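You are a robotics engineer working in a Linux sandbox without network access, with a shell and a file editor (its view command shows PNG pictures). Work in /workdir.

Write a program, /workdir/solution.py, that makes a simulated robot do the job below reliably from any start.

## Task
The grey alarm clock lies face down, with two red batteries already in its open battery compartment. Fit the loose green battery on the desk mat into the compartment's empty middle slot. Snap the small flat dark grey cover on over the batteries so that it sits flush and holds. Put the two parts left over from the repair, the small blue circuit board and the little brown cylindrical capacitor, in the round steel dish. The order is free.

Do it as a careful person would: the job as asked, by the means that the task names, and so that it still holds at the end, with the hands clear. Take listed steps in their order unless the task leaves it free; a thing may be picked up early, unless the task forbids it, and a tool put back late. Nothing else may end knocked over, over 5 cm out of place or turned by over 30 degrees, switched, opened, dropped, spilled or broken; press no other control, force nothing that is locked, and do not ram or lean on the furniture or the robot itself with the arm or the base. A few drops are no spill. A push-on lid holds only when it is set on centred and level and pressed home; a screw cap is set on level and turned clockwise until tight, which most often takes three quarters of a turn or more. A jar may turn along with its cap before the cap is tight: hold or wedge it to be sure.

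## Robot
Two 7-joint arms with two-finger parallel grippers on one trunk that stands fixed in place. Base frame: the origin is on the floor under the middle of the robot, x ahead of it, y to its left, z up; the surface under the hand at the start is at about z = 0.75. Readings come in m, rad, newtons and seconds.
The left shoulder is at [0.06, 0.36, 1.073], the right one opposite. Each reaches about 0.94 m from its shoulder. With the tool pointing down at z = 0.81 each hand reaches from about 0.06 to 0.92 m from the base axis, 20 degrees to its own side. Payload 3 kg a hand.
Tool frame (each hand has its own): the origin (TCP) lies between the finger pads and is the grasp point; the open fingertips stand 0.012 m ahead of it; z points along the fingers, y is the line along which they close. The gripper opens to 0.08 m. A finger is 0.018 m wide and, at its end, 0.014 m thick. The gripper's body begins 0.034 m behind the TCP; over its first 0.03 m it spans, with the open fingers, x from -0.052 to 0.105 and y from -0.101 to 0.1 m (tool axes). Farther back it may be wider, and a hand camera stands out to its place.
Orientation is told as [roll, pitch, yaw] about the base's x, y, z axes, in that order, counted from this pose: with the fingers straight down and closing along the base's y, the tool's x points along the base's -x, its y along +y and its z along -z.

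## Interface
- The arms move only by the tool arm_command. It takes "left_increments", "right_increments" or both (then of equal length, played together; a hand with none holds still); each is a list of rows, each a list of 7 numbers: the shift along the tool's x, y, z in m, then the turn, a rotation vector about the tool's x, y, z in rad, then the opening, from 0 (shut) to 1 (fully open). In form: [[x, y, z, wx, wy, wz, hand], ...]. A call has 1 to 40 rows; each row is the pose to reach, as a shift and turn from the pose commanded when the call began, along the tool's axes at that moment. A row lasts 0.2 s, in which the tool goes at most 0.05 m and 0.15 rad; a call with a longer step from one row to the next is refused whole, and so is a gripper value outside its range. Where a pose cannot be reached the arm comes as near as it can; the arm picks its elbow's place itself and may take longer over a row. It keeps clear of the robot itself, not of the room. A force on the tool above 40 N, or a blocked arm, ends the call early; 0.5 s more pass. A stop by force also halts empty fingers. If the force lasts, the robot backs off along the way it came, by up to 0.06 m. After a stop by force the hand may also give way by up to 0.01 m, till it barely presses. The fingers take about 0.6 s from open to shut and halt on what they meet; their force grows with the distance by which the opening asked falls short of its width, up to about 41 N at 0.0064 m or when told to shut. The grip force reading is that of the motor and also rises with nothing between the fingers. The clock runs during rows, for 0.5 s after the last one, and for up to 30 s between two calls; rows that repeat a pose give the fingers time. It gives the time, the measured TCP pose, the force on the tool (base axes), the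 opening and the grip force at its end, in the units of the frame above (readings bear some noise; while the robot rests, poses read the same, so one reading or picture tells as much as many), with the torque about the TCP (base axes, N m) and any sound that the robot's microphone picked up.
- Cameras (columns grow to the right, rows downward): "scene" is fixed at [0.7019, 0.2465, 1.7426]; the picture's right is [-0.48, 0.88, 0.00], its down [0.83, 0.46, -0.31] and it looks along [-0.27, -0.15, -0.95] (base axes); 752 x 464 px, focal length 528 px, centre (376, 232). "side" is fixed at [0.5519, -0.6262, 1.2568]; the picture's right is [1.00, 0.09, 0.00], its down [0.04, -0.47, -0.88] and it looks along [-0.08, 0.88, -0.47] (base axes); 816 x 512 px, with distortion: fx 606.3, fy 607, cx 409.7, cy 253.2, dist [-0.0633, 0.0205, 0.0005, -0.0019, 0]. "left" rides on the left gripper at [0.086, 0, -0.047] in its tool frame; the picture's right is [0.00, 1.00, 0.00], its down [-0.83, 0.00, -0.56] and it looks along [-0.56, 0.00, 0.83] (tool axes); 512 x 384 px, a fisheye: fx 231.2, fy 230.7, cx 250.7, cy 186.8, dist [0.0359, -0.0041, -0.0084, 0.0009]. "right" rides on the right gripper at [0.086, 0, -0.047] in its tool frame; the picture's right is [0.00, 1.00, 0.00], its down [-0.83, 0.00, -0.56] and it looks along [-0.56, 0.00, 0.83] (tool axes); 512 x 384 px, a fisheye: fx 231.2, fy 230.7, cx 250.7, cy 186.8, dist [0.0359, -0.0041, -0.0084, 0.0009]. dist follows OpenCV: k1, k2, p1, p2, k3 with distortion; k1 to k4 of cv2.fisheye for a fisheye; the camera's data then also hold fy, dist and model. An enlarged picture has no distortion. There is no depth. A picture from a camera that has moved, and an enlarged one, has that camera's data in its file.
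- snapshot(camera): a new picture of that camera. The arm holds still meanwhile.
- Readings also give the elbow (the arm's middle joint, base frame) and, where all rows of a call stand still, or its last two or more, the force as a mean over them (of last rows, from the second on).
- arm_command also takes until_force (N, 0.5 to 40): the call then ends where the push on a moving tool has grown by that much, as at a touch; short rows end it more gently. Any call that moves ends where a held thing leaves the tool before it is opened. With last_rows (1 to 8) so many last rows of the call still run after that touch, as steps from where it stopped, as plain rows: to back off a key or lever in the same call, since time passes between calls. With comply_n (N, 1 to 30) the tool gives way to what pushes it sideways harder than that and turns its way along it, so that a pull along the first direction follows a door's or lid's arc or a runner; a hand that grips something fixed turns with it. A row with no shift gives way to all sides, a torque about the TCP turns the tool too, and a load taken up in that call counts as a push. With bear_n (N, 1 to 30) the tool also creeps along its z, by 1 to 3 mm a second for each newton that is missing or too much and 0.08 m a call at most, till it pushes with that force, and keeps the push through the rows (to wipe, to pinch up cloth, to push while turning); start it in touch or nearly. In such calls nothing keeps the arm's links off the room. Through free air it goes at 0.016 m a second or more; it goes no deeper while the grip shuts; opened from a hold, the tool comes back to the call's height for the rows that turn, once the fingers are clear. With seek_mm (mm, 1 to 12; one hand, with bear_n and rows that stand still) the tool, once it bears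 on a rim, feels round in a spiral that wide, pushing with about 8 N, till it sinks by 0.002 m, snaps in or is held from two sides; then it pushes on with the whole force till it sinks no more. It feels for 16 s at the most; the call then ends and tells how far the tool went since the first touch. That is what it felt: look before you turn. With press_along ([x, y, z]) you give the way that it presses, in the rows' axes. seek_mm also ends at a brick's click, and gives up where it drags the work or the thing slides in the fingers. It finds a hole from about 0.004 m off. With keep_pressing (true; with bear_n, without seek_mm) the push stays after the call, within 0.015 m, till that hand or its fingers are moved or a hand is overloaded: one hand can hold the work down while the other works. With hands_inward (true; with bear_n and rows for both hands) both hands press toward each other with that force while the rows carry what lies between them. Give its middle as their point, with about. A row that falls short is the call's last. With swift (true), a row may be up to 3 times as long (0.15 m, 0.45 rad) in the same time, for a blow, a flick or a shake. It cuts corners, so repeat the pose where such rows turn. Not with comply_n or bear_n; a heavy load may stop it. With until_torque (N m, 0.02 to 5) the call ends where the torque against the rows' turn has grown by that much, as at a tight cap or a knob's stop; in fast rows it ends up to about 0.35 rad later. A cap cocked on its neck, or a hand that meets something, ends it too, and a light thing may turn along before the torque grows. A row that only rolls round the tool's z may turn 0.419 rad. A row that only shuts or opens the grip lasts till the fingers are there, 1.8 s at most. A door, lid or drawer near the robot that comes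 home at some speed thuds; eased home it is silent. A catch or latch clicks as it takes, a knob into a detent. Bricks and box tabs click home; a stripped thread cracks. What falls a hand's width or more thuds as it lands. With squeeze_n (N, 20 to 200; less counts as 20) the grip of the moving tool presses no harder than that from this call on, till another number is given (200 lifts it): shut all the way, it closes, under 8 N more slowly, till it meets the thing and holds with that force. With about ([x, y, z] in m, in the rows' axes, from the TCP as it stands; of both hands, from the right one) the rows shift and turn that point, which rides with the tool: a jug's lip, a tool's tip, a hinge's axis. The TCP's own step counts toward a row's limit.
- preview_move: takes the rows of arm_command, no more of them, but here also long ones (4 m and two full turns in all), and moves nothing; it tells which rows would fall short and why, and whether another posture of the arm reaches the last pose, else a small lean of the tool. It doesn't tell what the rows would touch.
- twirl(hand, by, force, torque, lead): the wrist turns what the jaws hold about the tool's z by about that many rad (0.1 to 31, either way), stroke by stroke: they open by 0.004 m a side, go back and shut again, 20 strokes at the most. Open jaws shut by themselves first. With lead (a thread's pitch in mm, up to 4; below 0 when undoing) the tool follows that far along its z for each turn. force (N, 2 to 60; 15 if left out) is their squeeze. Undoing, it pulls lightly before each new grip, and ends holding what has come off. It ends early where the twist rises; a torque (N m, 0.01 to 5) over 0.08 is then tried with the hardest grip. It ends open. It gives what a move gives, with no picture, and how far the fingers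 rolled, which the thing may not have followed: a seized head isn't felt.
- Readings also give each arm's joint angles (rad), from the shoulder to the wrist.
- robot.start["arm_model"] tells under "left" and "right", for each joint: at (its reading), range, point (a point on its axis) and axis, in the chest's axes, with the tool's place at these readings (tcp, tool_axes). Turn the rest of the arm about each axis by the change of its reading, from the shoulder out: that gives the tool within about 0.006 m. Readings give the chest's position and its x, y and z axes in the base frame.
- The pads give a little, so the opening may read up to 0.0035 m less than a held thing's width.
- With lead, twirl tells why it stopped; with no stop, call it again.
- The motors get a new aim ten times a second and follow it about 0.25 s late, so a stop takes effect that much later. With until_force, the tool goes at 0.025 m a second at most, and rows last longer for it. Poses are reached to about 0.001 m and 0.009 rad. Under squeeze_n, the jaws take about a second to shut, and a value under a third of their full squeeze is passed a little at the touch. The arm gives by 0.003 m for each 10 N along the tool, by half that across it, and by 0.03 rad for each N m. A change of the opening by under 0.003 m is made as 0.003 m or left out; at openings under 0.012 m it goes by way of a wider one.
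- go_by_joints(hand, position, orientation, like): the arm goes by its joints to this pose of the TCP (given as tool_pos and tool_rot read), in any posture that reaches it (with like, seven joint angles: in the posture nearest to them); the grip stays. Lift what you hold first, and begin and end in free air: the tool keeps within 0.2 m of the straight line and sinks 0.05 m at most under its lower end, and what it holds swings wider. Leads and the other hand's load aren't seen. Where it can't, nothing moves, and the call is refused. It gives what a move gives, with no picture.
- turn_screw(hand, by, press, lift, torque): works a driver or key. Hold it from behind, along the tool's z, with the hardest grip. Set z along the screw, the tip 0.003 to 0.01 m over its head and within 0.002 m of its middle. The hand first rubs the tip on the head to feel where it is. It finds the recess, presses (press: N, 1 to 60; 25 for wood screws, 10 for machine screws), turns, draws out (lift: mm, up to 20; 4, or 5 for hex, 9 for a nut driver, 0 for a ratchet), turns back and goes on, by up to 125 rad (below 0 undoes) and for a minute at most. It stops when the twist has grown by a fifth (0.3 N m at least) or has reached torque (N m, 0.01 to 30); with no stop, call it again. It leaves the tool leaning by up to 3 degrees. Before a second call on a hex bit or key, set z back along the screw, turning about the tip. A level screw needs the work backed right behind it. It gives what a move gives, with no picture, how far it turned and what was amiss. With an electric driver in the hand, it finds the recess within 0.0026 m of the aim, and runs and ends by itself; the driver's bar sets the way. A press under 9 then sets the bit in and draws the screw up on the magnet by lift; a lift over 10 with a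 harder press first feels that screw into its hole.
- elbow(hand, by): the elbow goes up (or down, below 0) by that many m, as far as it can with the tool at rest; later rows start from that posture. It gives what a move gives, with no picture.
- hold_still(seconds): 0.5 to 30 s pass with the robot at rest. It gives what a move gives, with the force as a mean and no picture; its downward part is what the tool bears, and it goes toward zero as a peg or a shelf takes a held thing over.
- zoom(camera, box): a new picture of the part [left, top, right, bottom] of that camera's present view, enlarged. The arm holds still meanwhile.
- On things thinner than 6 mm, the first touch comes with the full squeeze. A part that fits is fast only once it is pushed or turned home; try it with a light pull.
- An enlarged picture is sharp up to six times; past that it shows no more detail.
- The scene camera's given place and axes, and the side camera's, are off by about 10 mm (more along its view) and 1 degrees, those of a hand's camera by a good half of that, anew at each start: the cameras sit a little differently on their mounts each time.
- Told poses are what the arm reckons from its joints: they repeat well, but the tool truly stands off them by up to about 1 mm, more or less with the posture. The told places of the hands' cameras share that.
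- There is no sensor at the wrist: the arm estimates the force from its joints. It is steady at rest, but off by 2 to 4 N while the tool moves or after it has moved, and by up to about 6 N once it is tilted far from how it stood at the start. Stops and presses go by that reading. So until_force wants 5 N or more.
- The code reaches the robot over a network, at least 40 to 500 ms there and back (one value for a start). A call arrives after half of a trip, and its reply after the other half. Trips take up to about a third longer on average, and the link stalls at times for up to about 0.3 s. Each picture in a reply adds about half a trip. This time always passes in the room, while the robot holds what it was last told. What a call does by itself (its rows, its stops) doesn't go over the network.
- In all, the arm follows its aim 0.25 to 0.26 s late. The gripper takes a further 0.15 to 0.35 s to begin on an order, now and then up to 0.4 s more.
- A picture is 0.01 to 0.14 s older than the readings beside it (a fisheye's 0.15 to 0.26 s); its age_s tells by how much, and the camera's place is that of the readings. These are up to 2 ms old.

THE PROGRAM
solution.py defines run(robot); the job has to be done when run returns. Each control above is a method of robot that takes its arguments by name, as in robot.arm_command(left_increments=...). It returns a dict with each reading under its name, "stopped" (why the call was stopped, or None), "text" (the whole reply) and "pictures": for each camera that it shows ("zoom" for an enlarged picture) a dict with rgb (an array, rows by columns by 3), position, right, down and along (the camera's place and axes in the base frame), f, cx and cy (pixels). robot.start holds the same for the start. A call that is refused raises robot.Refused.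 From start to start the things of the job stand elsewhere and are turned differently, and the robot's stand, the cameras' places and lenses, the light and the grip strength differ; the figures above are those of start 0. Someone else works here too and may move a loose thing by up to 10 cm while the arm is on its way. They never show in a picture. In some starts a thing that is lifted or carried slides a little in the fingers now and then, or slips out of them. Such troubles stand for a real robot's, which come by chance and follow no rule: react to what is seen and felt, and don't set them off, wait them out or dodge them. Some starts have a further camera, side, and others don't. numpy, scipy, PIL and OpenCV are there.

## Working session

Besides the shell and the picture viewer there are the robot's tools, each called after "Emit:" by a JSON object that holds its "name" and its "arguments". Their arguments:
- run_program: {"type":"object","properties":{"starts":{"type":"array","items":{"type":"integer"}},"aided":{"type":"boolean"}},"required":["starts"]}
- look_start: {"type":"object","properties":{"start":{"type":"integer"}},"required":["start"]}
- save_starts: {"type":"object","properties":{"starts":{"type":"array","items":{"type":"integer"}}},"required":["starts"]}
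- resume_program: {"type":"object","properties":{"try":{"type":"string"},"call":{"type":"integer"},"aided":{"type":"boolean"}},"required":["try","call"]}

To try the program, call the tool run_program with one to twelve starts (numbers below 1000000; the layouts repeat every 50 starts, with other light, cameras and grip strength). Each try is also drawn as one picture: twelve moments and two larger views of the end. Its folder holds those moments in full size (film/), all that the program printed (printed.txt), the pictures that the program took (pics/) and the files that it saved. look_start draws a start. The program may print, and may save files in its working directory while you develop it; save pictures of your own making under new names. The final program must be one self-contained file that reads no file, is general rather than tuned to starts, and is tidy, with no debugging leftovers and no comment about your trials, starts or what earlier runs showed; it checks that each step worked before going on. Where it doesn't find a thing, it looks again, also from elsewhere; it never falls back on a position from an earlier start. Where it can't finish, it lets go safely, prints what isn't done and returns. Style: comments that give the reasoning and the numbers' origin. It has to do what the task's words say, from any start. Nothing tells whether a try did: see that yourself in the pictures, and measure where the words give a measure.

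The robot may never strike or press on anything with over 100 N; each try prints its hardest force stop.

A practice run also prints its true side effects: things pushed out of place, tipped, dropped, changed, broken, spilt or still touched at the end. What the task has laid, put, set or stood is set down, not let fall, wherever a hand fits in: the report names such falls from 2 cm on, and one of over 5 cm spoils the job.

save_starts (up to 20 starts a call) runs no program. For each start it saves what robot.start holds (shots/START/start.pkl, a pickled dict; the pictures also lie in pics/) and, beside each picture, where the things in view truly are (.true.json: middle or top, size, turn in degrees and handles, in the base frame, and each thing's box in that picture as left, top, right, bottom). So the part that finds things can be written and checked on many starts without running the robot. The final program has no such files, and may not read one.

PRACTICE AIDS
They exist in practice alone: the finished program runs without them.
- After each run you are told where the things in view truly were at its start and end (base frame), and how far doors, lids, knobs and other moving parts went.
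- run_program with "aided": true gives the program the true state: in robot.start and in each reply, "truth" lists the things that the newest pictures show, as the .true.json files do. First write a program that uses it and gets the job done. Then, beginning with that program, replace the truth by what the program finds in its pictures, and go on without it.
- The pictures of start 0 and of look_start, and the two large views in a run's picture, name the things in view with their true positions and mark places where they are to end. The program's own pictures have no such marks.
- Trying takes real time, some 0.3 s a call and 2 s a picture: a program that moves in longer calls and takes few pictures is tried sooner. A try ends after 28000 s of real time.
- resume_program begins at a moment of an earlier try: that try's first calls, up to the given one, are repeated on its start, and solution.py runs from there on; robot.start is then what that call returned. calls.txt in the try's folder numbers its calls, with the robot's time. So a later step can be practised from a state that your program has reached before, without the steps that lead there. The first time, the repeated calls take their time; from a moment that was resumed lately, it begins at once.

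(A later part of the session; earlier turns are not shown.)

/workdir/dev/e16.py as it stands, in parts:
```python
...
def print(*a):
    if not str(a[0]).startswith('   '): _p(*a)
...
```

```bash
cd /workdir && sed -n 420,860p solution.py
```

```text
    for contour in cv2.findContours(joined, cv2.RETR_EXTERNAL, cv2.CHAIN_APPROX_SIMPLE)[0]:
        middle, sides, angle = cv2.minAreaRect(contour)
        if min(sides) > 1 and inside[contour[:, 0, 1], contour[:, 0, 0]].all():
            yield Patch(plan.point(middle), plan.yaw + rad(angle + 90 * (sides[1] > sides[0])),
                        (max(sides) + 1) * plan.scale, (min(sides) + 1) * plan.scale,
                        cv2.contourArea(contour) / np.prod(sides))


def cut_out(view, pos, yaw, along, across):
    """The picture within these ranges (metres from pos, along the heading yaw and across it)."""
    plan = Plan(view, pos, np.abs([along, across]).max(), 0.0004, yaw)
    (left, right), (top, bottom) = np.round(plan.middle + np.sort([along, across]) / plan.scale).astype(int)
    return plan.rgb[top:bottom + 1, left:right + 1]


def gold_heading(view, patch):
    """The heading of a battery's plus end and how much of the band there is gold."""
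    ends = [patch.yaw, patch.yaw + np.pi]
    band = (patch.length / 2 + 0.002, patch.length / 2 + 0.006)
    gold = [colours(cut_out(view, patch.pos, end, band, (-0.003, 0.003)))["gold"].mean() for end in ends]
    return ends[int(np.argmax(gold))], max(gold)


def likeness(size, true_size):
    """1 for the true size, less otherwise. What lies up on the clock looks up to a third larger."""
    return float(np.exp(-abs(np.log(size / true_size)))) if 0.85 < size / true_size < 1.42 else 0.0


def nearer(view, pos, zoom):
    """Where a thing is that looks larger than life by this factor in a plan at the height of pos.

    Sizes are measured to about 3 %, so a little more than life says nothing.
    """
    return view.position + (np.array(pos) - view.position) / (zoom if zoom > 1.05 else 1.0)


def find_battery(view, centre, reach, scale):
    """A long green sleeve with a gold band beyond one end; its heading is that of this end, the plus."""
    plan = Plan(view, centre + BATTERY_SIZE[1] / 2 * UP, reach, scale)
    for patch in patches(plan, colours(plan.rgb)["green"], 0.004):
        if likeness(patch.length, SLEEVE) and 0.17 < patch.width / patch.length < 0.42:
            yaw, gold = gold_heading(view, patch)
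            if gold > 0.25:
                pos = nearer(view, patch.pos, patch.length / SLEEVE) + SLEEVE_OFFSET * heading(yaw)
                yield Thing(pos, yaw, likeness(patch.length, SLEEVE))


def find_board(view, centre, reach, scale):
    """A well filled blue rectangle of the board's size."""
    plan = Plan(view, at_height(centre, MAT_Z + 0.002), reach, scale)
    masks = colours(plan.rgb)
    # In glare it is hardly bluer than the mat. Its underside is all green, the clock's own board only half.
    # The wide gap is for another part that lies across it.
    for shade, gap, trust in (("blue", 0.004, 1.0), ("pale blue", 0.004, 0.9), ("green", 0.004, 0.85),
                              ("blue", 0.018, 0.8)):
        for patch in patches(plan, masks[shade], gap):
            score = likeness(patch.length, BOARD_SIZE[0]) * likeness(patch.width, BOARD_SIZE[1])
            if score and patch.fill > 0.6:
                # Its mirror image in the dish's wall may add to one side, but hardly to both.
                zoom = min(patch.length / BOARD_SIZE[0], patch.width / BOARD_SIZE[1])
                yield Thing(nearer(view, patch.pos, zoom), patch.yaw, score * trust)


def find_capacitor(view, centre, reach, scale):
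    """A brown body of the capacitor's length with a white stripe along it."""
    length, width = CAPACITOR_SIZE
    plan = Plan(view, at_height(centre, MAT_Z + width / 2), reach, scale)
    for patch in patches(plan, colours(plan.rgb)["brown"], 0.008):
        if not (likeness(patch.length, length) and 0.14 < patch.width / patch.length < 0.8):
            continue
        # Its white stripe may hide the brown on one side, which is then the brighter side.
        edge = patch.width / 2
        sides = [np.median(cut_out(view, patch.pos, patch.yaw + turn, (-0.01, 0.01), (edge, edge + 0.002)))
                 for turn in (0, np.pi)]
        hidden = max(0.0, width - patch.width) * np.sign(sides[0] - sides[1])
        pos = patch.pos + hidden / 2 * heading(patch.yaw + np.pi / 2)
        body = cut_out(view, pos, patch.yaw, (-0.01, 0.01), (-0.0045, 0.0045))
        brown = colours(body)["brown"]
        if brown.mean() < 0.2:
            continue
        filled = (brown | (body.min(axis=2) > 1.8 * np.median(body[brown][:, 1]))).mean()
        # It lies on the mat or on steel, unlike the brown of the desk or the fringe of a red lead.
        around = colours(cut_out(view, pos, patch.yaw, (-0.025, 0.025), (-0.018, 0.018)))
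        score = likeness(patch.length, length) * filled * min(1.0, around["grey"].mean() / 0.8)
        if filled > 0.75 and score > 0.5 and around["deep red"].mean() < 0.04:
            yield Thing(nearer(view, pos, patch.length / length), patch.yaw, score)


def slopes(plan, blur, limit):
    """Change of the log brightness per blur width, squashed to under 1 so that white lines count no more than rims."""
    shade = cv2.GaussianBlur(np.log(plan.rgb.mean(axis=2, dtype=np.float32) + 8), (0, 0), blur / plan.scale)
    inside = cv2.erode(plan.seen.astype(np.uint8), disc(6 * blur, plan.scale))
    steps = np.array(np.gradient(shade)[::-1]) * (blur / plan.scale)
    return steps / (np.hypot(*steps) + limit) * inside


def find_dish(view, centre, reach, scale):
    """Spun steel: its edges run round the middle at the rim, its glints straight out from it on the floor."""
    scale = max(scale, 0.001)
    x, y = np.meshgrid(*[np.arange(-0.08, 0.0801, scale)] * 2)
    radius, doubled = np.hypot(x, y), 2 * np.arctan2(y, x)

    def roundness(z, inner, outer, limit):
        plan = Plan(view, at_height(centre, z), reach + DISH_RADIUS, scale)
        dx, dy = slopes(plan, 0.0015, limit)
        band = (inner < radius) & (radius < outer)
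        return plan, sum(cv2.filter2D(edges, -1, band * wave(doubled) / band.sum(), borderType=cv2.BORDER_CONSTANT)
                         for edges, wave in ((dx * dx - dy * dy, np.cos), (2 * dx * dy, np.sin)))

    plan, rim = roundness(DISH_Z, DISH_RADIUS - 0.002, DISH_RADIUS + 0.002, 0.02)
    floor = -roundness(DISH_FLOOR_Z, 0.008, 0.045, 0.003)[1]
    # Parts in the dish spoil the floor's look, so the rim counts double and the floor never for nothing.
    _, best, _, place = cv2.minMaxLoc(np.cbrt(np.maximum(rim, 0) ** 2 * np.maximum(floor, 0.08)))
    yield Thing(plan.point(place), 0.0, best)


def best_rectangle(view, centre, size, reach, scale, yaws, rate):
    """The pose within reach of centre at which a rectangle of this size rates best.

    rate gets, for every place, the mean brightening outwards over each of the four sides and the
    mean unevenness inside.
    """
    best = Thing(centre, 0.0, -np.inf)
    length, width = np.array(size) / scale
    for yaw in yaws:
        plan = Plan(view, centre, reach + size[0] / 2 + 0.003, scale, yaw)
        along, across = slopes(plan, max(1.2 * scale, 0.0003), 0.03)
        ends, flanks = cv2.blur(along, (1, int(0.9 * width) | 1)), cv2.blur(across, (int(0.9 * length) | 1, 1))
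        rough = cv2.blur(np.hypot(along, across), (int(0.8 * length) | 1, int(0.8 * width) | 1))
        span = 2 * round(reach / scale) + 1

        def shifted(image, x, y):
            return cv2.getRectSubPix(image.astype(np.float32), (span, span), (plan.middle + x, plan.middle + y))

        sides = np.array([shifted(ends, length / 2, 0), -shifted(ends, -length / 2, 0),
                          shifted(flanks, 0, width / 2), -shifted(flanks, 0, -width / 2)])
        _, score, _, place = cv2.minMaxLoc(rate(sides, shifted(rough, 0, 0)))
        if score > best.score:
            best = Thing(plan.point(np.array(place) + plan.middle - (span - 1) / 2), yaw, score)
    return best


def cover_drawing(along, across, blur):
    """The cover's lines at these places, those across it positive and those along it negative."""
    def line(off, on, length):
        return np.exp(-0.5 * (off / blur) ** 2) * (np.abs(on) < length / 2)

    # As measured in a close-up: a tab 10 by 6 mm at one end, five ribs 3 mm apart toward the other.
    length, width = COVER_SIZE
    outline = line(np.abs(along) - length / 2, across, width) - line(np.abs(across) - width / 2, along, length)
    tab = line(along - 0.022, across, 0.010) - line(np.abs(across) - 0.005, along - 0.025, 0.006)
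    ribs = sum(line(along + 0.0085 + 0.003 * k, across, 0.016) for k in range(5))
    return outline + tab + 0.4 * ribs


def find_cover(view, centre, reach, scale):
    """By its lines, for on the clock it is grey on grey; its heading is that of the end with the tab."""
    scale = max(scale, 0.0003)

    def best(spot, reach, blur, yaws, zooms):
        step = max(1, int(0.8 * blur / scale))
        plan = Plan(view, spot, reach + 0.036 * max(zooms), scale)
        dx, dy = slopes(plan, scale, 0.01)
        dark_grey = colours(plan.rgb)["grey"] & (plan.rgb.max(axis=2) < 235) & plan.seen
        # Doubling an edge's angle makes both sides of a line count alike.
        cos, sin, foreign = (cv2.GaussianBlur(part.astype(np.float32), (0, 0), 0.8 * blur / scale)[::step, ::step]
                             for part in (dx * dx - dy * dy, 2 * dx * dy, ~dark_grey))
        clutter = cos ** 2 + sin ** 2 + 0.1 * foreign + 1e-4
        half = round(0.036 * max(zooms) / scale / step)
        grid = np.array(np.meshgrid(*[np.arange(-half, half + 1) * scale * step] * 2), np.float32)
        for yaw, zoom in product(yaws, zooms):
            along, across = np.tensordot(level_axes(yaw)[:, :2] / zoom, grid, 1)
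            inside = (np.abs(along) < COVER_SIZE[0] / 2 + blur) & (np.abs(across) < COVER_SIZE[1] / 2 + blur)
            drawing = cover_drawing(along, across, blur) * inside
            match, total = (cv2.matchTemplate(image.astype(np.float32), kernel.astype(np.float32), cv2.TM_CCORR)
                            for image, kernel in ((cos * np.cos(2 * yaw) + sin * np.sin(2 * yaw), drawing),
                                                  (clutter, inside)))
            _, score, _, place = cv2.minMaxLoc(match / np.sqrt(total) / np.linalg.norm(drawing))
            yield score, tuple(plan.point((np.array(place) + half) * step)), yaw, zoom

    # From coarse to fine. It may lie anywhere from the mat up to the clock's back, where it looks larger.
    most = (view.position[2] - MAT_Z) / (view.position[2] - RIM_Z)
    _, spot, yaw, zoom = max(best(at_height(centre, MAT_Z + 0.003), reach, 0.0015, rad(np.arange(0, 360, 6)),
                                  np.linspace(1, most, 1 + round((most - 1) / 0.06))))
    _, spot, yaw, zoom = max(best(spot, 0.004, max(scale, 0.0006), yaw + rad([-4, -2, 0, 2, 4, 177, 180, 183]),
                                  zoom + np.linspace(-0.045, 0.045, 7)))
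    score, spot, yaw, zoom = max(best(spot, 0.002, max(scale, 0.0004), yaw + rad(np.linspace(-1.5, 1.5, 7)),
                                      zoom + np.linspace(-0.008, 0.008, 3)))
    yield Thing(nearer(view, spot, zoom), yaw, score)


def find_leaning_cover(view, centre, facing, tilt):
    """The cover where it leans with its face toward the heading facing: the view is turned till that lies level."""
    turn = Rotation.from_rotvec(-tilt * heading(facing + np.pi / 2)).as_matrix()
    level = View(view.rgb, centre + turn @ (view.position - centre), turn @ view.axes, view.f, view.centre)
    cover = next(find_cover(level, centre, 0.04, 0.0004))
    return cover._replace(pos=centre + turn.T @ (cover.pos - centre))


def find_compartment(view, centre, reach, scale):
    """The opening round two red batteries; its heading is from their gold ends to the middle spring."""
    plan = Plan(view, at_height(centre, RIM_Z - 0.006), reach, scale)
    reds = [patch for patch in patches(plan, colours(plan.rgb)["red"], 0.0035)
            if 0.8 < patch.length / SLEEVE < 1.2 and 0.005 < patch.width < 0.017]    # with its glow on the wall
    for one, other in combinations(reds, 2):    # side by side, two slots of 11.5 mm apart
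        turn = wrap(other.yaw - one.yaw, period=np.pi)
        between = other.pos - one.pos
        if abs(turn) < rad(12) and abs(np.linalg.norm(between) - 0.023) < 0.005 \
                and abs(between @ heading(one.yaw)) < 0.005:
            yaw = max((gold_heading(view, red) for red in (one, other)), key=lambda end: end[1])[0]
            yaw = wrap(one.yaw + turn / 2, yaw + np.pi, np.pi)
            middle = at_height((one.pos + other.pos) / 2 - 0.004 * heading(yaw), RIM_Z)
            # The red ones lie loosely, so the exact pose comes from the rim, which is lighter than the well.
            yield best_rectangle(view, middle, OPENING_SIZE, 0.003, scale, yaw + rad(np.arange(-7, 7.1, 0.5)),
                                 lambda sides, rough: sides.mean(axis=0))


def raised_points(view, other, centre, least):
    """Points on all that stands at least this high above the mat, by the parallax between two level views."""
    base, scale = (other.position - view.position)[:2], 0.0005
    plans = [Plan(v, at_height(centre, MAT_Z), 0.095, scale, np.arctan2(base[1], base[0])) for v in (view, other)]
    greys = [16 * np.sqrt(cv2.cvtColor(plan.rgb, cv2.COLOR_RGB2GRAY), dtype=np.float32) for plan in plans]
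    # The plans may be off by 2 mm across the baseline, which would lift the printed lines that run along it.
    window = cv2.createHanningWindow(greys[0].shape, cv2.CV_32F)
    off = np.clip(cv2.phaseCorrelate(greys[0] * window, greys[1] * window)[0][1], -4, 4)
    greys[1] = cv2.warpAffine(greys[1], np.array([[1, 0, 0], [0, 1, -off]]), greys[1].shape)
    matcher = cv2.StereoSGBM_create(-3, 32, 7, P1=200, P2=2000, disp12MaxDiff=1, preFilterCap=31, uniquenessRatio=5,
                                    speckleWindowSize=200, speckleRange=1, mode=cv2.STEREO_SGBM_MODE_HH)
    shift = matcher.compute(*np.uint8(greys)) / 16 * scale
    share = shift / (shift + np.linalg.norm(base))    # of the way from the mat up to the camera
    high = (share * (view.position[2] - MAT_Z) > least) & plans[0].seen & plans[1].seen
    pixels = 2 * np.argwhere(cv2.morphologyEx(high.astype(np.uint8), cv2.MORPH_OPEN, disc(0.005, scale))[::2, ::2])
    ground = plans[0].point(pixels[:, ::-1])
    return ground + (view.position - ground) * share[pixels[:, 0], pixels[:, 1], None]


# ------------------------------------------------------------------------------------------------------ Handling things

# For each thing: its finder and the least score that counts (between the best of other things and its
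# own worst), the camera's distance and the picture's radius for a close look, the height at which it is
# seen, and for those that are lifted their length, width and height and the squeeze (N).
# At 0.225 m the fingertips pass above the jug, wherever a lead takes them.
Kind = namedtuple("Kind", "name find least distance radius z size squeeze", defaults=(None, 0))
CAPACITOR = Kind("capacitor", find_capacitor, 0.6, 0.225, 0.06, MAT_Z, (*CAPACITOR_SIZE, 0.012), 20)
BOARD = Kind("circuit board", find_board, 0.6, 0.225, 0.06, MAT_Z, (*BOARD_SIZE, 0.004), 20)
BATTERY = Kind("battery", find_battery, 0.6, 0.225, 0.06, MAT_Z, (*BATTERY_SIZE, 0.0105), 40)
COVER = Kind("cover", find_cover, 0.58, 0.19, 0.07, MAT_Z, (*COVER_SIZE, 0.004), 30)
DISH = Kind("dish", find_dish, 0.3, 0.25, 0.115, MAT_Z)
COMPARTMENT = Kind("battery compartment", find_compartment, 0.0, 0.13, 0.045, RIM_Z)

# Wide views from above these points take in all of the desk that the hand works on.
STATIONS = {"left": ((0.58, 0.42), (0.58, 0.17), (0.50, -0.10)), "right": ((0.50, -0.13), (0.64, -0.08))}

Grasp = namedtuple("Grasp", "pos yaw opening plain")


def footprint(thing, length, width):
    """Points all over a thing's outline on the desk."""
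    grid = np.meshgrid(np.linspace(-length / 2, length / 2, 25), np.linspace(-width / 2, width / 2, 13))
    return thing.pos + np.stack(grid, axis=-1).reshape(-1, 2) @ level_axes(thing.yaw)


def grasps(kind, thing, shift):
    """Ways to take a thing, best first: plainly across it at shift from its middle, else shifted or turned."""
    length, width, _ = kind.size
    body = footprint(thing, length, width)
    ways = [(0, shift, 0)] + [(turn, length * k, 0) for turn in (0, 20, -20, 35, -35) for k in (0, 0.25, -0.25)]
    if kind is not CAPACITOR:    # its wires rule out a grasp from end to end or on the very end
        ways[4:4] = [(90, 0, 0), (0, 0.38 * length, 0), (0, -0.38 * length, 0), (90, 0, 0.007), (90, 0, -0.007)]
    for slack, (turn, *offset) in product((0.006, 0.003), ways):    # things are located to about 1 mm
        pos, yaw = thing.pos + offset @ level_axes(thing.yaw), thing.yaw + rad(turn)
        along, across = level_axes(yaw) @ (body - pos).T
        across = across[np.abs(along) < 0.011]    # what lies between the fingers, which are 18 mm wide
        yield Grasp(pos + (across.max() + across.min()) / 2 * level_axes(yaw)[1], yaw,
                    np.ptp(across) + slack, [turn, *offset] == [0, shift, 0])


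def room(grasp, obstacles, shift=0.0):
    """How far the fingers, shifted so, stay from obstacles: points whose z counts from the fingertips."""
    along, across = np.abs(level_axes(grasp.yaw) @ (obstacles - grasp.pos - shift).T)
    thickness = np.interp(obstacles[:, 2], [0.018, 0.035], [0.015, 0.0265])    # measured in the hand's pictures
    return np.maximum(along - 0.0095, across - grasp.opening / 2 - thickness).min(initial=0.1)


class Desk:
    """What both hands have learnt about the desk."""

    def __init__(self):
        self.seen = {}             # for each kind of thing, where it was last seen or let go
        self.vacated = {}          # and the pose of the hand that first lifted it, where there is now room
        self.open_mat = None       # a patch of mat that is good for measuring a camera's mount
        self.dish_origin = None    # where the dish stood before it had to be slid aside


class Worker(Hand):
    """A hand that finds things, picks them up and sets them down."""

    def __init__(self, robot, side, desk):
        super().__init__(robot, side)
        self.desk, self.ready = desk, False
        self.overview, self.view = [], None    # the latest wide views, and the latest close one
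        self.doubted = np.zeros(3)             # where a glance last failed to find a thing
        self.load = None                       # the kind of thing in the fingers
        self.taken = None                      # the pose at which it was lifted, and the opening that it kept
        self.grip = None                       # from its middle to the TCP, as it lay

    def survey(self, shift=0.0, yaw=0.0):
        """Take wide views of this hand's part of the desk."""
        spots = [np.array([x + shift, y - shift, MAT_Z]) for x, y in STATIONS[self.side]]
        self.overview = [(self.look(spot, 0.38, 0.21, yaw), spot) for spot in spots]

    def sightings(self, kind, views):
        """The three best matches in wide views; close looks decide between them.

        Matches well beyond all that has been found so far are left alone: the monitor stands there.
        """
        far = max((thing.pos[0] for thing in self.desk.seen.values()), default=np.inf) + 0.09
        found = [thing for view, spot in views for thing in kind.find(view, spot, 0.25, 0.0008)
                 if thing.score > 0.8 * kind.least and thing.pos[0] < far]
        return sorted(found, key=lambda thing: -thing.score)[:3]

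    def prepare(self):
        """Survey the desk, then measure the camera's mount over the open mat where the loose parts lie."""
        self.survey()
        spots = [spot for _, spot in self.overview]
        parts = [thing.pos for kind in (BATTERY, BOARD, CAPACITOR)
                 for thing in self.sightings(kind, self.overview)[:1] if thing.score > 0.85]
        if self.desk.open_mat is not None:
            spots.insert(0, self.desk.open_mat)
        elif parts:
            spots.insert(0, at_height(np.mean(parts, axis=0), MAT_Z))
        for spot in spots:
            error = mount_error(self.calibration_views(spot), spot)
            if error is not None:
                self.error, self.ready, self.desk.open_mat = error, True, spot
                self.overview = [(view.corrected(self.error), spot) for view, spot in self.overview]
                return
        raise Setback("the camera's mount could not be measured")

    def leads(self, kind):
        """Where to look for a thing: where it was and round there, then all over the desk from three sides."""
        if kind in self.desk.seen:
            yield self.desk.seen[kind]
            spot = at_height(self.desk.seen[kind].pos, MAT_Z)
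            yield from self.sightings(kind, [(self.look(spot, 0.30, 0.19, self.yaw), spot)])
        else:
            yield from self.sightings(kind, self.overview)
        for shift, yaw in ((0.0, 0.0), (0.07, rad(-80)), (-0.07, rad(80))):
            self.survey(shift, yaw)
            yield from self.sightings(kind, self.overview)

    def spot(self, kind, near, reach):
        """The best match in the latest close view within reach of this point, or None."""
        found = kind.find(self.view, at_height(near, kind.z), reach, 0.0002)
        return max(found, key=lambda thing: thing.score, default=None)

    def close_look(self, kind, lead):
        """The thing near this lead, or None.

        It is seen from straight above, so that its height does not matter, or else, in case glare has
        hidden it, from 15 degrees aside.
        """
        for pitch in rad([16, 1]):
            for _ in range(3):
                point = at_height(lead.pos, kind.z)
                yaw = wrap(lead.yaw, self.facing(point), np.pi)
                self.view = self.look(point, kind.distance, kind.radius, yaw, pitch)
                thing = self.spot(kind, point, 0.06)
                if thing is None or thing.score < kind.least:
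                    break
                if apart(thing.pos, point) < 0.012:
                    return thing
                lead = thing
        return None

    def locate(self, kind):
        """Where a thing is now, by a close look."""
        for lead in self.leads(kind):
            thing = self.close_look(kind, lead)
            if thing:
                self.desk.seen[kind] = thing
                return thing
        raise Setback(f"the {kind.name} is nowhere to be seen")

    def glance(self, kind, thing, radius, play=0.009):
        """A last look from where the hand has arrived, since things may get moved while it is on its way.

        The view is oblique, so a thing's height alone shifts it by 5 mm. Glare may spoil it too, so a
        place that a close look has confirmed since is not doubted again.
        """
        self.view = self.picture(thing.pos, radius)
        now = self.spot(kind, thing.pos, 0.04)
        if now and apart(now.pos, thing.pos) < play:
            return now
        if apart(self.doubted, thing.pos) < 0.004:
            return thing
        self.doubted = thing.pos
        raise Setback(f"the {kind.name} is no longer where it was")

    def obstacles(self, kind, thing, floor):
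        """What stands above the floor round the thing just located: the other loose parts, and all that is tall."""
        spot = at_height(thing.pos, MAT_Z)
        view = self.look(spot, 0.225, 0.10, self.yaw)
        self.move(self.pos + 0.05 * heading(self.yaw + np.pi / 2), self.yaw, self.pose[4], hold=1)
        points = raised_points(view, self.picture(spot, 0.10), spot, floor - MAT_Z + 0.012)    # the noise is 4 mm
        own = (np.abs((points - thing.pos) @ level_axes(thing.yaw).T) < np.array(kind.size[:2]) / 2 + 0.004).all(axis=1)
        points = [points[~own] - floor * UP]
        for other in {CAPACITOR, BOARD, BATTERY} - {kind}:
            for part in other.find(view, spot, 0.10, 0.0004):
                if floor < part.pos[2] < floor + 0.012:    # its outer 2 mm may be brushed aside
                    points.append(footprint(part, other.size[0] - 0.004, other.size[1] - 0.004) - floor * UP)
        return np.concatenate(points)

    def feel(self, point, yaw):
        """Bring the shut fingertips down on something expected at this point; the height at which they meet it."""
        self.rise(CARRY_Z + 0.015)
        self.move(at_height(point, max(point[2] + 0.03 + TIP, CARRY_Z + 0.015)), yaw, opening=0.0, hold=3)
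        self.settle(at_height(point, max(point[2] + 0.012 + TIP, CARRY_Z)), yaw)
        return self.touch(point[2] + TIP) - TIP

    def bear(self, point, push, **options):
        """Bear straight down with the fingertips on what they have met at this point, with about this force."""
        pos = point + (TIP - push / STIFFNESS) * UP - SPLAY * push * heading(self.bearing(point))
        return self.follow(np.r_[pos, self.yaw, 0, 0], step=0.002, hold=1, **options)

    def drag(self, point, yaw, shift):
        """Slide a thing by this shift with the shut fingertips on top of it, at this point."""
        height = self.feel(point, self.in_line(yaw, point))
        if abs(height - point[2]) < 0.009:
            self.bear(at_height(point, height), 7)    # the rubber pads hold better than the mat does
            self.bear(at_height(point + shift, height), 7, until_force=15)
        self.rise(self.pos[2] + 0.01, step=0.003)
        self.rise(TRAVEL_Z)

    def make_room(self, kind, thing, floor, obstacles):
        """Drag a thing that the fingers do not fit round to the nearest place where they do."""
        holds = [Grasp(thing.pos + [a * kind.size[0], b] @ level_axes(thing.yaw), thing.yaw + turn, 0.0, False)
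                 for a, b, turn in product((0, 0.3, -0.3), (0, 0.007, -0.007), (0, np.pi / 2))]
        hold = max(holds, key=lambda hold: min(room(hold, obstacles), 0.003))
        plain = next(grasps(kind, thing, 0.0))
        shifts = [far * heading(rad(angle)) for far in (0.015, 0.03, 0.045) for angle in range(0, 360, 15)]
```

```bash
cd /workdir && sed -n 860,1290p solution.py
```

```text
        shifts = [far * heading(rad(angle)) for far in (0.015, 0.03, 0.045) for angle in range(0, 360, 15)]
        shift = max(shifts, key=lambda shift: min(room(plain, obstacles, shift), 0.008)
                    + 3 * min(room(hold, obstacles, shift / 2), room(hold, obstacles, shift), 0.0))
        if room(hold, obstacles) > -0.002:
            self.drag(at_height(hold.pos, floor + kind.size[2]), hold.yaw, shift)
            self.desk.seen[kind] = thing._replace(pos=thing.pos + shift)

    def pick(self, kind, thing, shift=0.0, yaw_near=None):
        """Lift the thing just located; True if it lay on the mat and could be taken plainly.

        Of the two yaws that give each grasp, the one nearer to yaw_near is used.
        """
        floor = thing.pos[2] - kind.size[2] / 2
        floor = next((level for level in (MAT_Z, RIM_Z) if abs(floor - level) < 0.007), floor)
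        obstacles = self.obstacles(kind, thing, floor)
        ways = [way for way in grasps(kind, thing, shift) if room(way, obstacles) > 0]
        ways.sort(key=lambda way: -min(room(way, obstacles), 0.002))
        for attempt in range(4):
            if not ways or attempt == 3:
                self.make_room(kind, thing, floor, obstacles)
                raise Setback(f"the fingers find no room round the {kind.name}")
            grasp = ways.pop(0)
            yaw = wrap(grasp.yaw, self.easy_yaw(grasp.pos) if yaw_near is None else yaw_near, np.pi)
            self.rise(TRAVEL_Z)
            self.move(at_height(grasp.pos, TRAVEL_Z), yaw, opening=grasp.opening, hold=2)
            self.settle(at_height(grasp.pos, max(CARRY_Z, floor + 0.03 + TIP)), yaw)
            if floor == MAT_Z:    # what lies higher is too near the lens to be known
                self.glance(kind, thing, 0.04)
            height = self.touch(floor + TIP, 0.006)
            if height < floor + TIP + 0.004:
                break
            # Something unseen is in the way: go on with the grasps that are most unlike this one.
            ways.sort(key=lambda way: abs(wrap(way.yaw - grasp.yaw, period=np.pi)) < rad(10))
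        # The fingertips grip just clear of what they felt, or, if they felt nothing, at the thing's underside.
        self.move(at_height(grasp.pos, (height if height > floor + TIP - 0.003 else floor + TIP) + 0.0003))
        self.follow(self.pose, 0.0, squeeze_n=kind.squeeze)
        if self.width < kind.size[1] - 0.004:    # the pads give, so the reading may be 3.5 mm short
            self.set_opening(grasp.opening)
            raise Setback(f"the fingers missed the {kind.name}")
        self.load, self.taken, self.sounds = kind, np.r_[self.measured(), self.width], ""
        self.grip = self.taken[:3] - thing.pos
        if floor == MAT_Z and DISH in self.desk.seen:
            self.clear_of_dish(thing)
        self.desk.vacated.setdefault(kind, self.taken)
        # A thing that lay aslant hangs below the fingertips: down to the mat, or 13 mm into the compartment.
        self.rise(self.taken[2] + (0.024 if floor == RIM_Z else CARRY_Z - TIP - MAT_Z), step=0.02)
        return grasp.plain and floor == MAT_Z

    def clear_of_dish(self, thing):
        """Draw the thing just gripped out from under the dish's flaring wall, which it would lift along."""
        away = at_height(thing.pos - self.desk.seen[DISH].pos, 0.0)
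        under = DISH_RADIUS + np.hypot(*self.load.size[:2]) / 2 + 0.003 - np.linalg.norm(away)
        if under > 0:
            self.move(self.pos + 0.002 * UP + under * away / np.linalg.norm(away), step=0.005)
            self.taken = np.r_[at_height(self.measured(), self.taken[2]), self.taken[3:]]

    def holding(self):
        """Once the load has left them, the fingers either shut further or go slack."""
        slack = self.reply[self.side + "_gripper_force"] < 5
        return self.load is not None and self.width > self.taken[6] - 0.004 and not slack

    def carry(self, point, yaw):
        """Take the load level to above the point; it goes up first if it is low."""
        self.rise(CARRY_Z, step=0.02)
        self.settle(at_height(point, max(CARRY_Z, self.pos[2])), yaw, step=0.03)

    def unload(self):
        """Note where the load has left the hand, as the place to look for it."""
        self.desk.seen[self.load], self.load = Thing(self.pos, self.yaw, 1.0), None

    def release(self, gap=0.006):
        """Open just enough to come clear, and go up."""
        if not self.holding():
            raise Setback(f"the {self.load.name} slipped out")
        self.unload()
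        self.set_opening(max(self.width + gap, 0.0125))    # under 12 mm the jaws would open wider on the way
        self.rise(self.pos[2] + 0.025, step=0.008)

    def set_down(self, pose):
        """Set the load down where a hand in this pose has taken something from."""
        self.carry(pose[:3], self.in_line(pose[3], pose[:3]))
        self.touch(pose[2])
        self.release()

    def let_go(self):
        """After a setback: what is still held goes back where it was taken from."""
        try:
            if self.holding():
                self.set_down(self.taken)
        except Setback:
            if self.holding():
                self.touch(MAT_Z + TIP)
                self.release()
        if self.load:
            self.unload()
        self.rise(TRAVEL_Z)
        self.untwist()


# ------------------------------------------------------------------------------------------------------------- The dish

def in_dish(thing, dish):
    return apart(thing.pos, dish.pos) < 0.055    # its floor is 115 mm across


def free_place(dish, yaw, length, width, occupied):
    """A place on the dish's floor, off the middle, where the fingers round a load of this size meet no other part."""
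    extremes = np.array([0.0475 - length / 2, 0.0325 - width / 2])    # load and fingers stay 10 mm off the wall
    places = [at_height(dish.pos, DISH_FLOOR_Z) + extremes * heading(rad(angle))[:2] @ level_axes(yaw)
              for angle in (90, 270, 0, 180, 45, 135, 225, 315)]
    points = occupied - DISH_FLOOR_Z * UP
    return max(places, key=lambda place: min(room(Grasp(place, yaw, width + 0.006, False), points), 0.003))


def slide_dish(hand, dish, part, occupied):
    """Slide the dish away from a part that has come to lie under its flaring wall, but by under 5 cm in all."""
    hand.desk.dish_origin = hand.desk.dish_origin or dish
    far = min(0.024, 0.044 - apart(dish.pos, hand.desk.dish_origin.pos))
    if far > 0.008:
        away = np.arctan2(*(dish.pos - part.pos)[1::-1])
        yaw = away - np.pi / 2
        hand.drag(free_place(dish, yaw, 0.03, 0.01, occupied), yaw, far * heading(away))
        raise Setback("the dish was in the way")


def put_in_dish(hand, kind):
    """Set a part down on the dish's floor, beside the other part if that is there already."""
    dish = hand.locate(DISH)
    other = BOARD if kind is CAPACITOR else CAPACITOR
    there = hand.spot(other, dish.pos, 0.075) or hand.desk.seen.get(other)
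    occupied = footprint(there, *other.size[:2]) if there else np.empty((0, 3))
    try:
        part = hand.locate(kind)
    except Setback:    # a part that slipped out near the dish may be hidden by it
        if kind in hand.desk.seen and 0.055 < apart(hand.desk.seen[kind].pos, dish.pos) < 0.16:
            slide_dish(hand, dish, hand.desk.seen[kind], occupied)
        raise
    if in_dish(part, dish):
        return
    if apart(part.pos, dish.pos) < DISH_RADIUS + 0.012 and part.pos[2] < DISH_Z - 0.015:
        slide_dish(hand, dish, part, occupied)
    hand.pick(kind, part, yaw_near=hand.easy_yaw(part.pos) - rad(60))
    # The gripper's long side and its camera are turned away from the jug beyond the mat's end.
    yaw = max(rad(-90), hand.easy_yaw(dish.pos) - TURN)
    hand.carry(free_place(dish, yaw, kind.size[0], hand.width, occupied), yaw)
    hand.glance(DISH, dish._replace(pos=at_height(dish.pos, DISH_FLOOR_Z)), 0.1, play=0.015)
    # A part that has slid in the fingers hangs lower and touches sooner; the rim would be 28 mm sooner.
    early = hand.touch(DISH_FLOOR_Z + TIP) - (DISH_FLOOR_Z + TIP)
    if not -0.004 < early < 0.016:
        raise Setback("the dish's floor is not where it was seen")
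    hand.release()
    if not in_dish(hand.locate(kind), hand.locate(DISH)):
        raise Setback(f"the {kind.name} is not in the dish")


# ---------------------------------------------------------------------------------------------------------- The battery

def along(slot, distance, z):
    """A point on the middle slot's axis, this far from its middle toward the spring."""
    return at_height(slot.pos + distance * heading(slot.yaw), z)


def approach_slot(hand, slot, yaw):
    """Carry the load to just short of the compartment, which the camera then sees past it; where it is now."""
    hand.carry(slot.pos + 0.062 * heading(yaw), yaw)
    return hand.glance(COMPARTMENT, slot, 0.042, play=0.004)


def put_battery_aside(hand):
    """Set the battery down where the loose parts have made room, clear of the dish and in the left arm's reach."""
    places = [hand.desk.vacated[kind][:4] for kind in (BOARD, CAPACITOR, BATTERY) if kind in hand.desk.vacated]
    places.insert(0, np.r_[np.mean(places, axis=0)[:3], hand.yaw])

    def ease(place):
        clearance = apart(place[:3], hand.desk.seen[DISH].pos) - DISH_RADIUS - 0.04 if DISH in hand.desk.seen else 0.0
        return min(clearance, WRIST_REACH - 0.02 - apart(place[:3], SHOULDER["left"]), 0.0)

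    hand.set_down(max(places, key=ease))


def fetch_battery(hand):
    """Bring the battery nearer if it has come to lie beyond the reach of the left arm, which is to fit it."""
    hand.survey()
    for lead in hand.sightings(BATTERY, hand.overview):
        battery = apart(lead.pos, SHOULDER["left"]) > WRIST_REACH and hand.close_look(BATTERY, lead)
        if battery:
            hand.pick(BATTERY, battery)
            put_battery_aside(hand)
            return


def raised_end(hand, battery):
    """Which end of a battery in the compartment stands higher, by touch: 1 the plus end, -1 the other, 0 neither."""
    ends = [at_height(battery.pos + way * 0.02 * heading(battery.yaw), RIM_Z + 0.003) for way in (1, -1)]
    plus, minus = (hand.feel(end, hand.in_line(battery.yaw, end)) for end in ends)
    hand.rise(CARRY_Z, step=0.008)
    return int(np.sign(plus - minus)) if abs(plus - minus) > 0.002 else 0


def take_battery_out(hand):
    """Lift a battery that lies wrongly in the compartment by the end that stands above the rim."""
    end = raised_end(hand, hand.desk.seen[BATTERY])
    battery = hand.locate(BATTERY)
    hand.pick(BATTERY, battery._replace(pos=at_height(battery.pos, RIM_Z + BATTERY_SIZE[1] / 2)), 0.016 * end)
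    put_battery_aside(hand)


def take_battery(hand):
    """Lift the battery near its plus end; how far ahead along the tool's x its minus end then is.

    One that can only be taken in another way is first set down where there is room.
    """
    for _ in range(3):
        battery = hand.locate(BATTERY)
        if apart(battery.pos, SHOULDER[hand.side]) > WRIST_REACH + 0.015:
            raise Setback("the battery is out of reach")
        easy = hand.easy_yaw(battery.pos)
        way = 1 if abs(wrap(battery.yaw - easy)) < TURN else -1    # -1: the hand is turned half round
        if apart(battery.pos, hand.desk.seen[COMPARTMENT].pos) < 0.03:
            take_battery_out(hand)
        elif hand.pick(BATTERY, battery, 0.011, wrap(battery.yaw + np.pi * (way < 0), easy)):
            return way * (hand.grip @ heading(battery.yaw) + BATTERY_SIZE[0] / 2)
        else:
            put_battery_aside(hand)
    raise Setback("the battery could not be taken the right way")


def lay_battery(hand):
    """Lay the battery into the slot, minus end down against the spring, plus end on the contact block."""
    reach = take_battery(hand)
    minus_end = np.array([reach, 0, TIP + 0.0003 - BATTERY_SIZE[1] / 2])
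    slot = hand.desk.seen[COMPARTMENT]
    yaw = wrap(slot.yaw + np.pi * (reach > 0), hand.easy_yaw(slot.pos))
    slot = approach_slot(hand, slot, yaw)
    # The fingers are too thick for the well. Tilted, they stay over its rim while the minus end dips 4 mm into
    # it, 6 mm short of the spring. The end then slides on to the spring.
    yaw, pitch = wrap(slot.yaw, yaw, np.pi), -np.sign(reach) * rad(23)
    pos = along(slot, 0.015, RIM_Z - 0.004) - tool_axes(yaw, pitch) @ minus_end
    hand.carry(pos, yaw)
    hand.settle(pos + 0.015 * UP, yaw, pitch)
    hand.follow(np.r_[pos, yaw, pitch, 0], step=0.002, until_force=6)
    short = hand.measured()[2] - pos[2]
    if short > 0.010:
        raise Setback("the battery did not go into the slot")
    pos += (short + 0.0007) * (short > 0.0007) * UP + 0.007 * heading(slot.yaw)    # the spring's tip is at 21 mm
    hand.follow(np.r_[pos, yaw, pitch, 0], step=0.002, until_force=6)
    hand.release(gap=0.004)


def battery_in_slot(hand):
    """The compartment, and whether the green battery lies along its middle with the plus end at the block."""
    try:
        slot = hand.locate(COMPARTMENT)
    except Setback:
        if COMPARTMENT in hand.desk.seen:    # the green battery may have come to lie on a red one
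            return hand.desk.seen[COMPARTMENT], False
        raise
    for battery in find_battery(hand.view, at_height(slot.pos, RIM_Z - 0.01), 0.05, 0.0002):
        hand.desk.seen[BATTERY] = battery
        offset = level_axes(slot.yaw) @ (battery.pos - slot.pos)
        skew = wrap(battery.yaw - slot.yaw - np.pi)
        if -0.009 < offset[0] < 0.004 and abs(offset[1]) < 0.004 and abs(skew) < rad(14):
            return slot, True
    return slot, False


def pinch(hand, slot, push):
    """Squeeze the battery against its spring so that the plus end drops off the block.

    One finger stands on the clock's back, 37 mm from the slot's middle and so beyond the spring, and holds
    the clock. The other closes on the plus end in steps, till it is 18.5 mm from the middle: 3.5 mm inside
    the end of a seated battery. A slight roll keeps it off the rim; taking that out presses the end down.
    """
    yaw = wrap(slot.yaw - np.pi / 2, hand.easy_yaw(slot.pos))

    def stance(width, roll, z=RIM_Z - push / STIFFNESS):
        return np.r_[along(slot, 0.037, z) - tool_axes(yaw, 0, roll) @ [0, width / 2, TIP], yaw, 0, roll]

    above = stance(0.0695, -0.04, RIM_Z + 0.012)
    hand.move(above[:3] + 0.015 * UP, *above[3:], opening=0.0695)
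    hand.settle(above[:3], *above[3:])
    hand.follow(stance(0.0695, -0.04), step=0.003, hold=1)
    for width, roll in ((0.066, -0.04), (0.0625, -0.04), (0.059, -0.04), (0.0555, -0.04), (0.0555, 0), (0.061, 0)):
        hand.follow(stance(width, roll), width, hold=3)
    hand.follow(stance(0.061, 0, RIM_Z + 0.02), step=0.008)


def press_battery(hand, slot):
    """Press on the plus end; True if the fingers get down to the top of a seated battery, 3 mm below the rim."""
    point = along(slot, -0.009, RIM_Z - 0.003)
    height = hand.feel(point, wrap(slot.yaw - np.pi / 2, hand.easy_yaw(slot.pos)))
    if height < RIM_Z + 0.002:
        hand.bear(point, 10)
    seated = hand.tip_z < RIM_Z - 0.0012
    hand.rise(RIM_Z + 0.02 + TIP, step=0.008)
    return seated


def fit_battery(hand):
    """Lay the battery in unless it lies there, then pinch and press it, harder each time, till it is seated."""
    slot, laid = battery_in_slot(hand)
    if not laid or raised_end(hand, hand.desk.seen[BATTERY]) < 0:    # one that fell in may lie with its minus end up
        lay_battery(hand)
        slot, laid = battery_in_slot(hand)
    for push in (11, 11, 13, 16, 20):
        if not laid:
            raise Setback("the battery does not lie in the slot")
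        pinch(hand, slot, push)
        slot, laid = battery_in_slot(hand)
        if laid and press_battery(hand, slot):
            slot, laid = battery_in_slot(hand)
            if laid:
                return
    take_battery_out(hand)
    raise Setback("the battery would not go down")


# ------------------------------------------------------------------------------------------------------------ The cover

def cover_in_place(cover, slot):
    """Whether the cover lies centred, its tab the right way: it overlaps the opening by no more than 2.5 mm."""
    offset = level_axes(slot.yaw) @ (cover.pos - slot.pos)
    return np.linalg.norm(offset) < 0.0016 and abs(wrap(cover.yaw - slot.yaw)) < rad(3)


def lay_cover(hand, cover):
    """Set the cover on the compartment, its tab at the notch by the springs."""
    # With the camera leading the way, the cover stops short over the clock's back, not beyond its far end.
    hand.pick(COVER, cover, yaw_near=hand.easy_yaw(cover.pos) + rad(60))
    turn = hand.taken[3] - cover.yaw
    grip = level_axes(cover.yaw) @ hand.grip
    grip -= heading(turn + np.pi / 2)[:2] * (heading(turn + np.pi / 2)[:2] @ grip)    # the jaws centre it sideways
    slot = hand.desk.seen[COMPARTMENT]
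    yaw = wrap(slot.yaw + turn, hand.easy_yaw(slot.pos))
    approach_slot(hand, slot, yaw)    # only a check: with one end of the opening in shadow, it may be 3 mm off
    hand.carry(slot.pos + grip @ level_axes(slot.yaw), yaw)
    hand.touch(RIM_Z + 0.0015 + TIP)
    hand.release()


def press_cover(hand, slot):
    """Press on the cover's middle, harder by steps, till it snaps; True if it has and lies flush."""
    yaw = wrap(slot.yaw - np.pi / 2, hand.easy_yaw(slot.pos))
    before = hand.feel(along(slot, 0, RIM_Z + 0.003), yaw)
    for push in range(8, 42, 3):    # up to what the arm allows
        if "snap" in hand.sounds or not hand.bear(along(slot, 0, before), push):
            break
    hand.rise(RIM_Z + 0.008 + TIP, step=0.005)
    after = hand.touch(RIM_Z + 0.002 + TIP) - TIP
    hand.rise(CARRY_Z, step=0.008)
    return "snap" in hand.sounds and after < RIM_Z + 0.004    # home, its top is 2 mm above the rim


def lay_cover_flat(hand):
    """A cover that slips out over the clock's end comes to lean there; if so, put it back on the mat."""
    slot = hand.desk.seen[COMPARTMENT]
    end = along(slot, 0.118, MAT_Z + 0.02)    # the clock ends 96 mm from the slot's middle
    view = hand.look(end, 0.19, 0.07, wrap(slot.yaw + np.pi, hand.easy_yaw(end)), 0.0)
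    found = [find_leaning_cover(view, end, slot.yaw, rad(tilt)) for tilt in (0, 12, 24, 36, 48)]
    best = int(np.argmax([cover.score for cover in found]))
    if best > 1 and found[best].score > 0.64:    # with the tilt free, other things score up to 0.6
        hand.pick(COVER, found[best]._replace(pos=found[best].pos - 0.003 * UP))
        hand.set_down(hand.desk.vacated[COVER])


def fit_cover(hand):
    """Lay the cover on, centred, and press it home; if it will not go, a battery may be in its way."""
    again = COVER in hand.desk.vacated
    if again:
        lay_cover_flat(hand)
    cover = hand.locate(COVER)
    if again and apart(cover.pos, hand.desk.seen[COMPARTMENT].pos) > 0.065:    # the batteries are open to view
        if not battery_in_slot(hand)[1]:
            fit_battery(hand)
        cover = hand.locate(COVER)
    if not cover_in_place(cover, hand.desk.seen[COMPARTMENT]):
        lay_cover(hand, cover)
        if not cover_in_place(hand.locate(COVER), hand.desk.seen[COMPARTMENT]):
            raise Setback("the cover does not lie centred on the compartment")
    if not press_cover(hand, hand.desk.seen[COMPARTMENT]):
        hand.pick(COVER, hand.locate(COVER))
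        hand.set_down(hand.desk.vacated[COVER])
        fit_battery(hand)
        raise Setback("the cover did not snap")


# -------------------------------------------------------------------------------------------------------- The whole job

def attempt(hand, other, step, tries):
    """Do a step, afresh after each setback; what went wrong last, or None once it is done."""
    for _ in range(tries):
        try:
            other.park()
            if not hand.ready:
                hand.prepare()
            step(hand)
            return None
        except (Setback, ValueError, cv2.error) as setback:    # the latter two: a picture that makes no sense
            trouble = str(setback)
        with suppress(Setback):
            hand.let_go()
    return trouble


def run(robot):
    """The parts go first, which makes room for the battery. Each further round checks them and makes up the rest."""
    desk = Desk()
    left, right = Worker(robot, "left", desk), Worker(robot, "right", desk)
    undone = {"battery": "not begun", "cover": "not begun"}
    for last in (False, False, True):
        for kind in (BOARD, CAPACITOR):
            undone[kind.name] = attempt(right, left, lambda hand: put_in_dish(hand, kind), 4)
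        if last or not any(undone.values()):
            break
        if undone["battery"]:
            attempt(right, left, fetch_battery, 3)
            undone["battery"] = attempt(left, right, fit_battery, 6)
        if undone["cover"] and not undone["battery"]:
            undone["cover"] = attempt(left, right, fit_cover, 6)
    for hand in (left, right):
        with suppress(Setback):
            hand.park()
    for name, trouble in undone.items():
        if trouble:
            print(f"Not done: the {name} ({trouble}).")
```

```bash
cd /workdir && md5sum solution.py && cp solution.py tmp/sol_050.py && for d in runs/050_*; do echo "== $d: printed=[$(cat $d/printed.txt | tr '\n' ' ')] pics=$(ls $d/pics 2>/dev/null | wc -l) film=$(ls $d/film 2>/dev/null| wc -l)"; done; ls runs/050_start3001 runs/050_start3001/film; tail -25 runs/050_start3001/calls.txt | cut -c1-220
```

```text
d63be2da2b1a0a32abf50197c420451a  solution.py
== runs/050_start3001: printed=[] pics=118 film=12
== runs/050_start3006: printed=[] pics=130 film=12
== runs/050_start3011: printed=[] pics=138 film=12
== runs/050_start3016: printed=[] pics=118 film=12
== runs/050_start3021: printed=[] pics=118 film=12
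== runs/050_start3026: printed=[] pics=134 film=12
== runs/050_start3031: printed=[] pics=162 film=12
== runs/050_start3036: printed=[] pics=130 film=12
== runs/050_start3041: printed=[] pics=128 film=12
== runs/050_start3046: printed=[] pics=134 film=12
runs/050_start3001:
calls.txt
film
film.png
pics
printed.txt
solution.py

runs/050_start3001/film:
00_0s.png
01_17s.png
02_40s.png
03_62s.png
04_86s.png
05_107s.png
06_140s.png
07_167s.png
08_211s.png
09_250s.png
10_317s.png
11_358s.png
214 318.9 s zoom
215 324.1 s arm_command
216 325.0 s arm_command
217 327.2 s arm_command
218 328.4 s arm_command
219 329.4 s arm_command
220 330.5 s arm_command
221 331.5 s arm_command
222 332.4 s arm_command
223 333.4 s arm_command
224 334.4 s arm_command
225 335.3 s arm_command
226 336.4 s arm_command
227 337.4 s arm_command
228 338.3 s arm_command
229 340.9 s arm_command
230 344.2 s arm_command
231 344.3 s zoom
232 347.6 s arm_command
233 347.6 s zoom
234 351.0 s arm_command
235 351.0 s zoom
236 354.6 s arm_command
237 354.6 s zoom
238 358.1 s arm_command
```

View /workdir/runs/050_start3001/film.png

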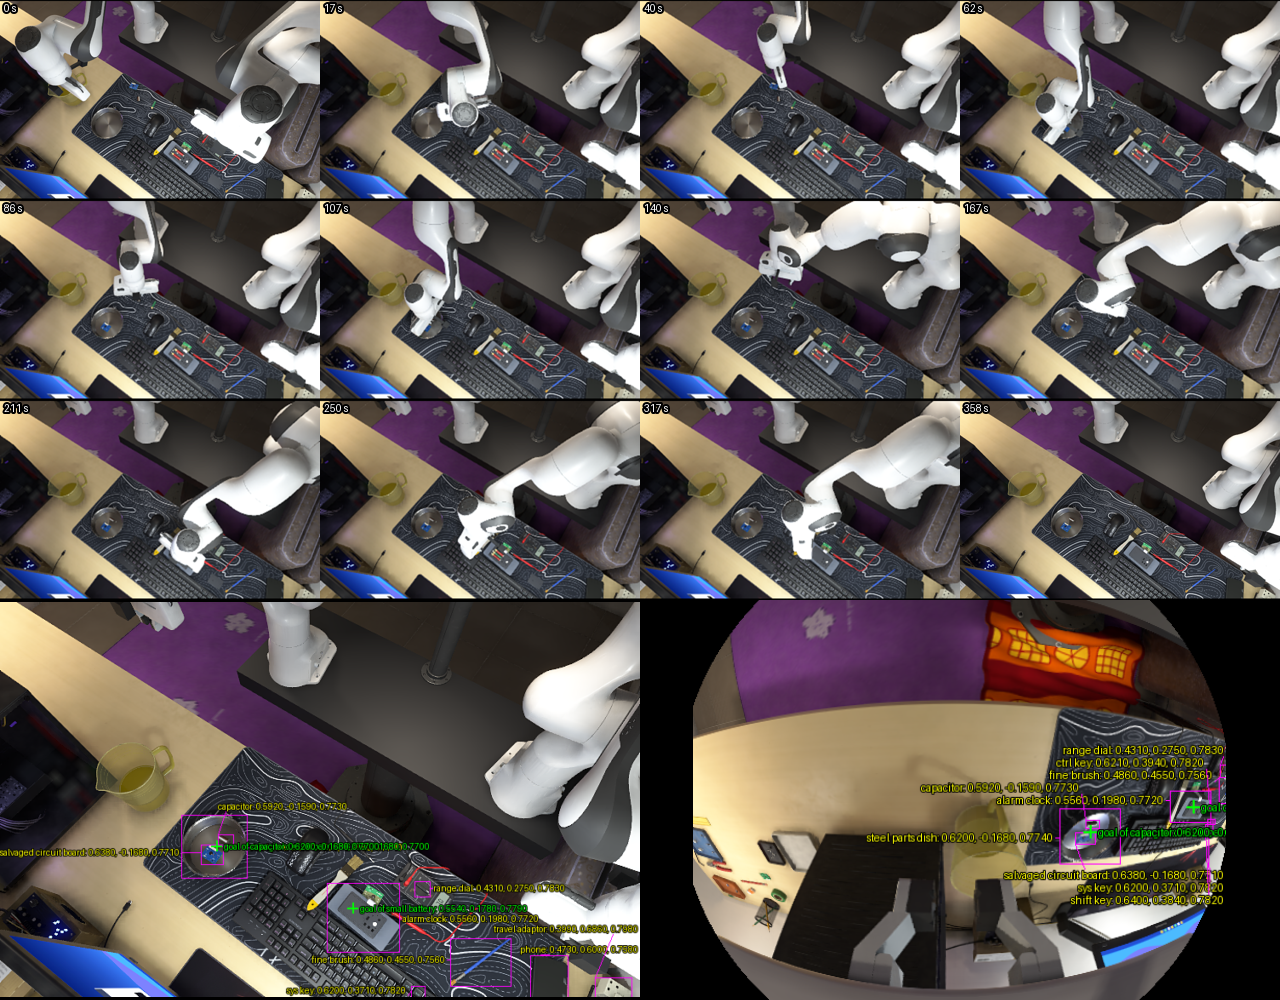

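```bash
cd /workdir && ls runs/050_start3001/pics | tail -14; cat runs/050_start3001/pics/$(ls runs/050_start3001/pics | grep json | tail -5 | head -1); echo; python3 -c "
from PIL import Image
print(Image.open('runs/050_start3001/film/11_358s.png').size)"; cat dev/mont.py; cat dev/pic.sh
```

```text
228_zoom.json
228_zoom.png
238_zoom.json
238_zoom.png
249_zoom.json
249_zoom.png
267_zoom.json
267_zoom.png
269_zoom.json
269_zoom.png
271_zoom.json
271_zoom.png
274_zoom.json
274_zoom.png
{"position": [0.5564, 0.1764, 0.9429], "right": [0.997, -0.0769, -0.0033], "down": [-0.0719, -0.9468, 0.3138], "along": [-0.0272, -0.3126, -0.9495], "f": 601.1, "cx": 250.7, "cy": 472.5, "age_s": 0.206}
(640, 400)
import sys
from PIL import Image, ImageDraw
out,cols,size=sys.argv[1],int(sys.argv[2]),int(sys.argv[3]); fs=sys.argv[4:]
ims=[Image.open(f).convert('RGB') for f in fs]
ims=[i.resize((size,int(i.height*size/i.width)),Image.LANCZOS) for i in ims]
h=max(i.height for i in ims)
W=Image.new('RGB',(cols*size,h*((len(ims)+cols-1)//cols)))
for k,(i,f) in enumerate(zip(ims,fs)):
    ImageDraw.Draw(i).text((3,3),f[-40:].replace('runs/','').replace('pics/','').replace('.png',''),fill='yellow')
    W.paste(i,((k%cols)*size,(k//cols)*h))
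W.save(out)
#!/bin/sh
# pic.sh run_start call -> file of the zoom taken at that log call number
n=$(grep -a "\[$2\] pic " /workdir/runs/$1/log.txt | sed 's/.* pic \([0-9]*\) .*/\1/'); ls /workdir/runs/$1/pics/*_zoom.png | sed -n "${n}p"
```

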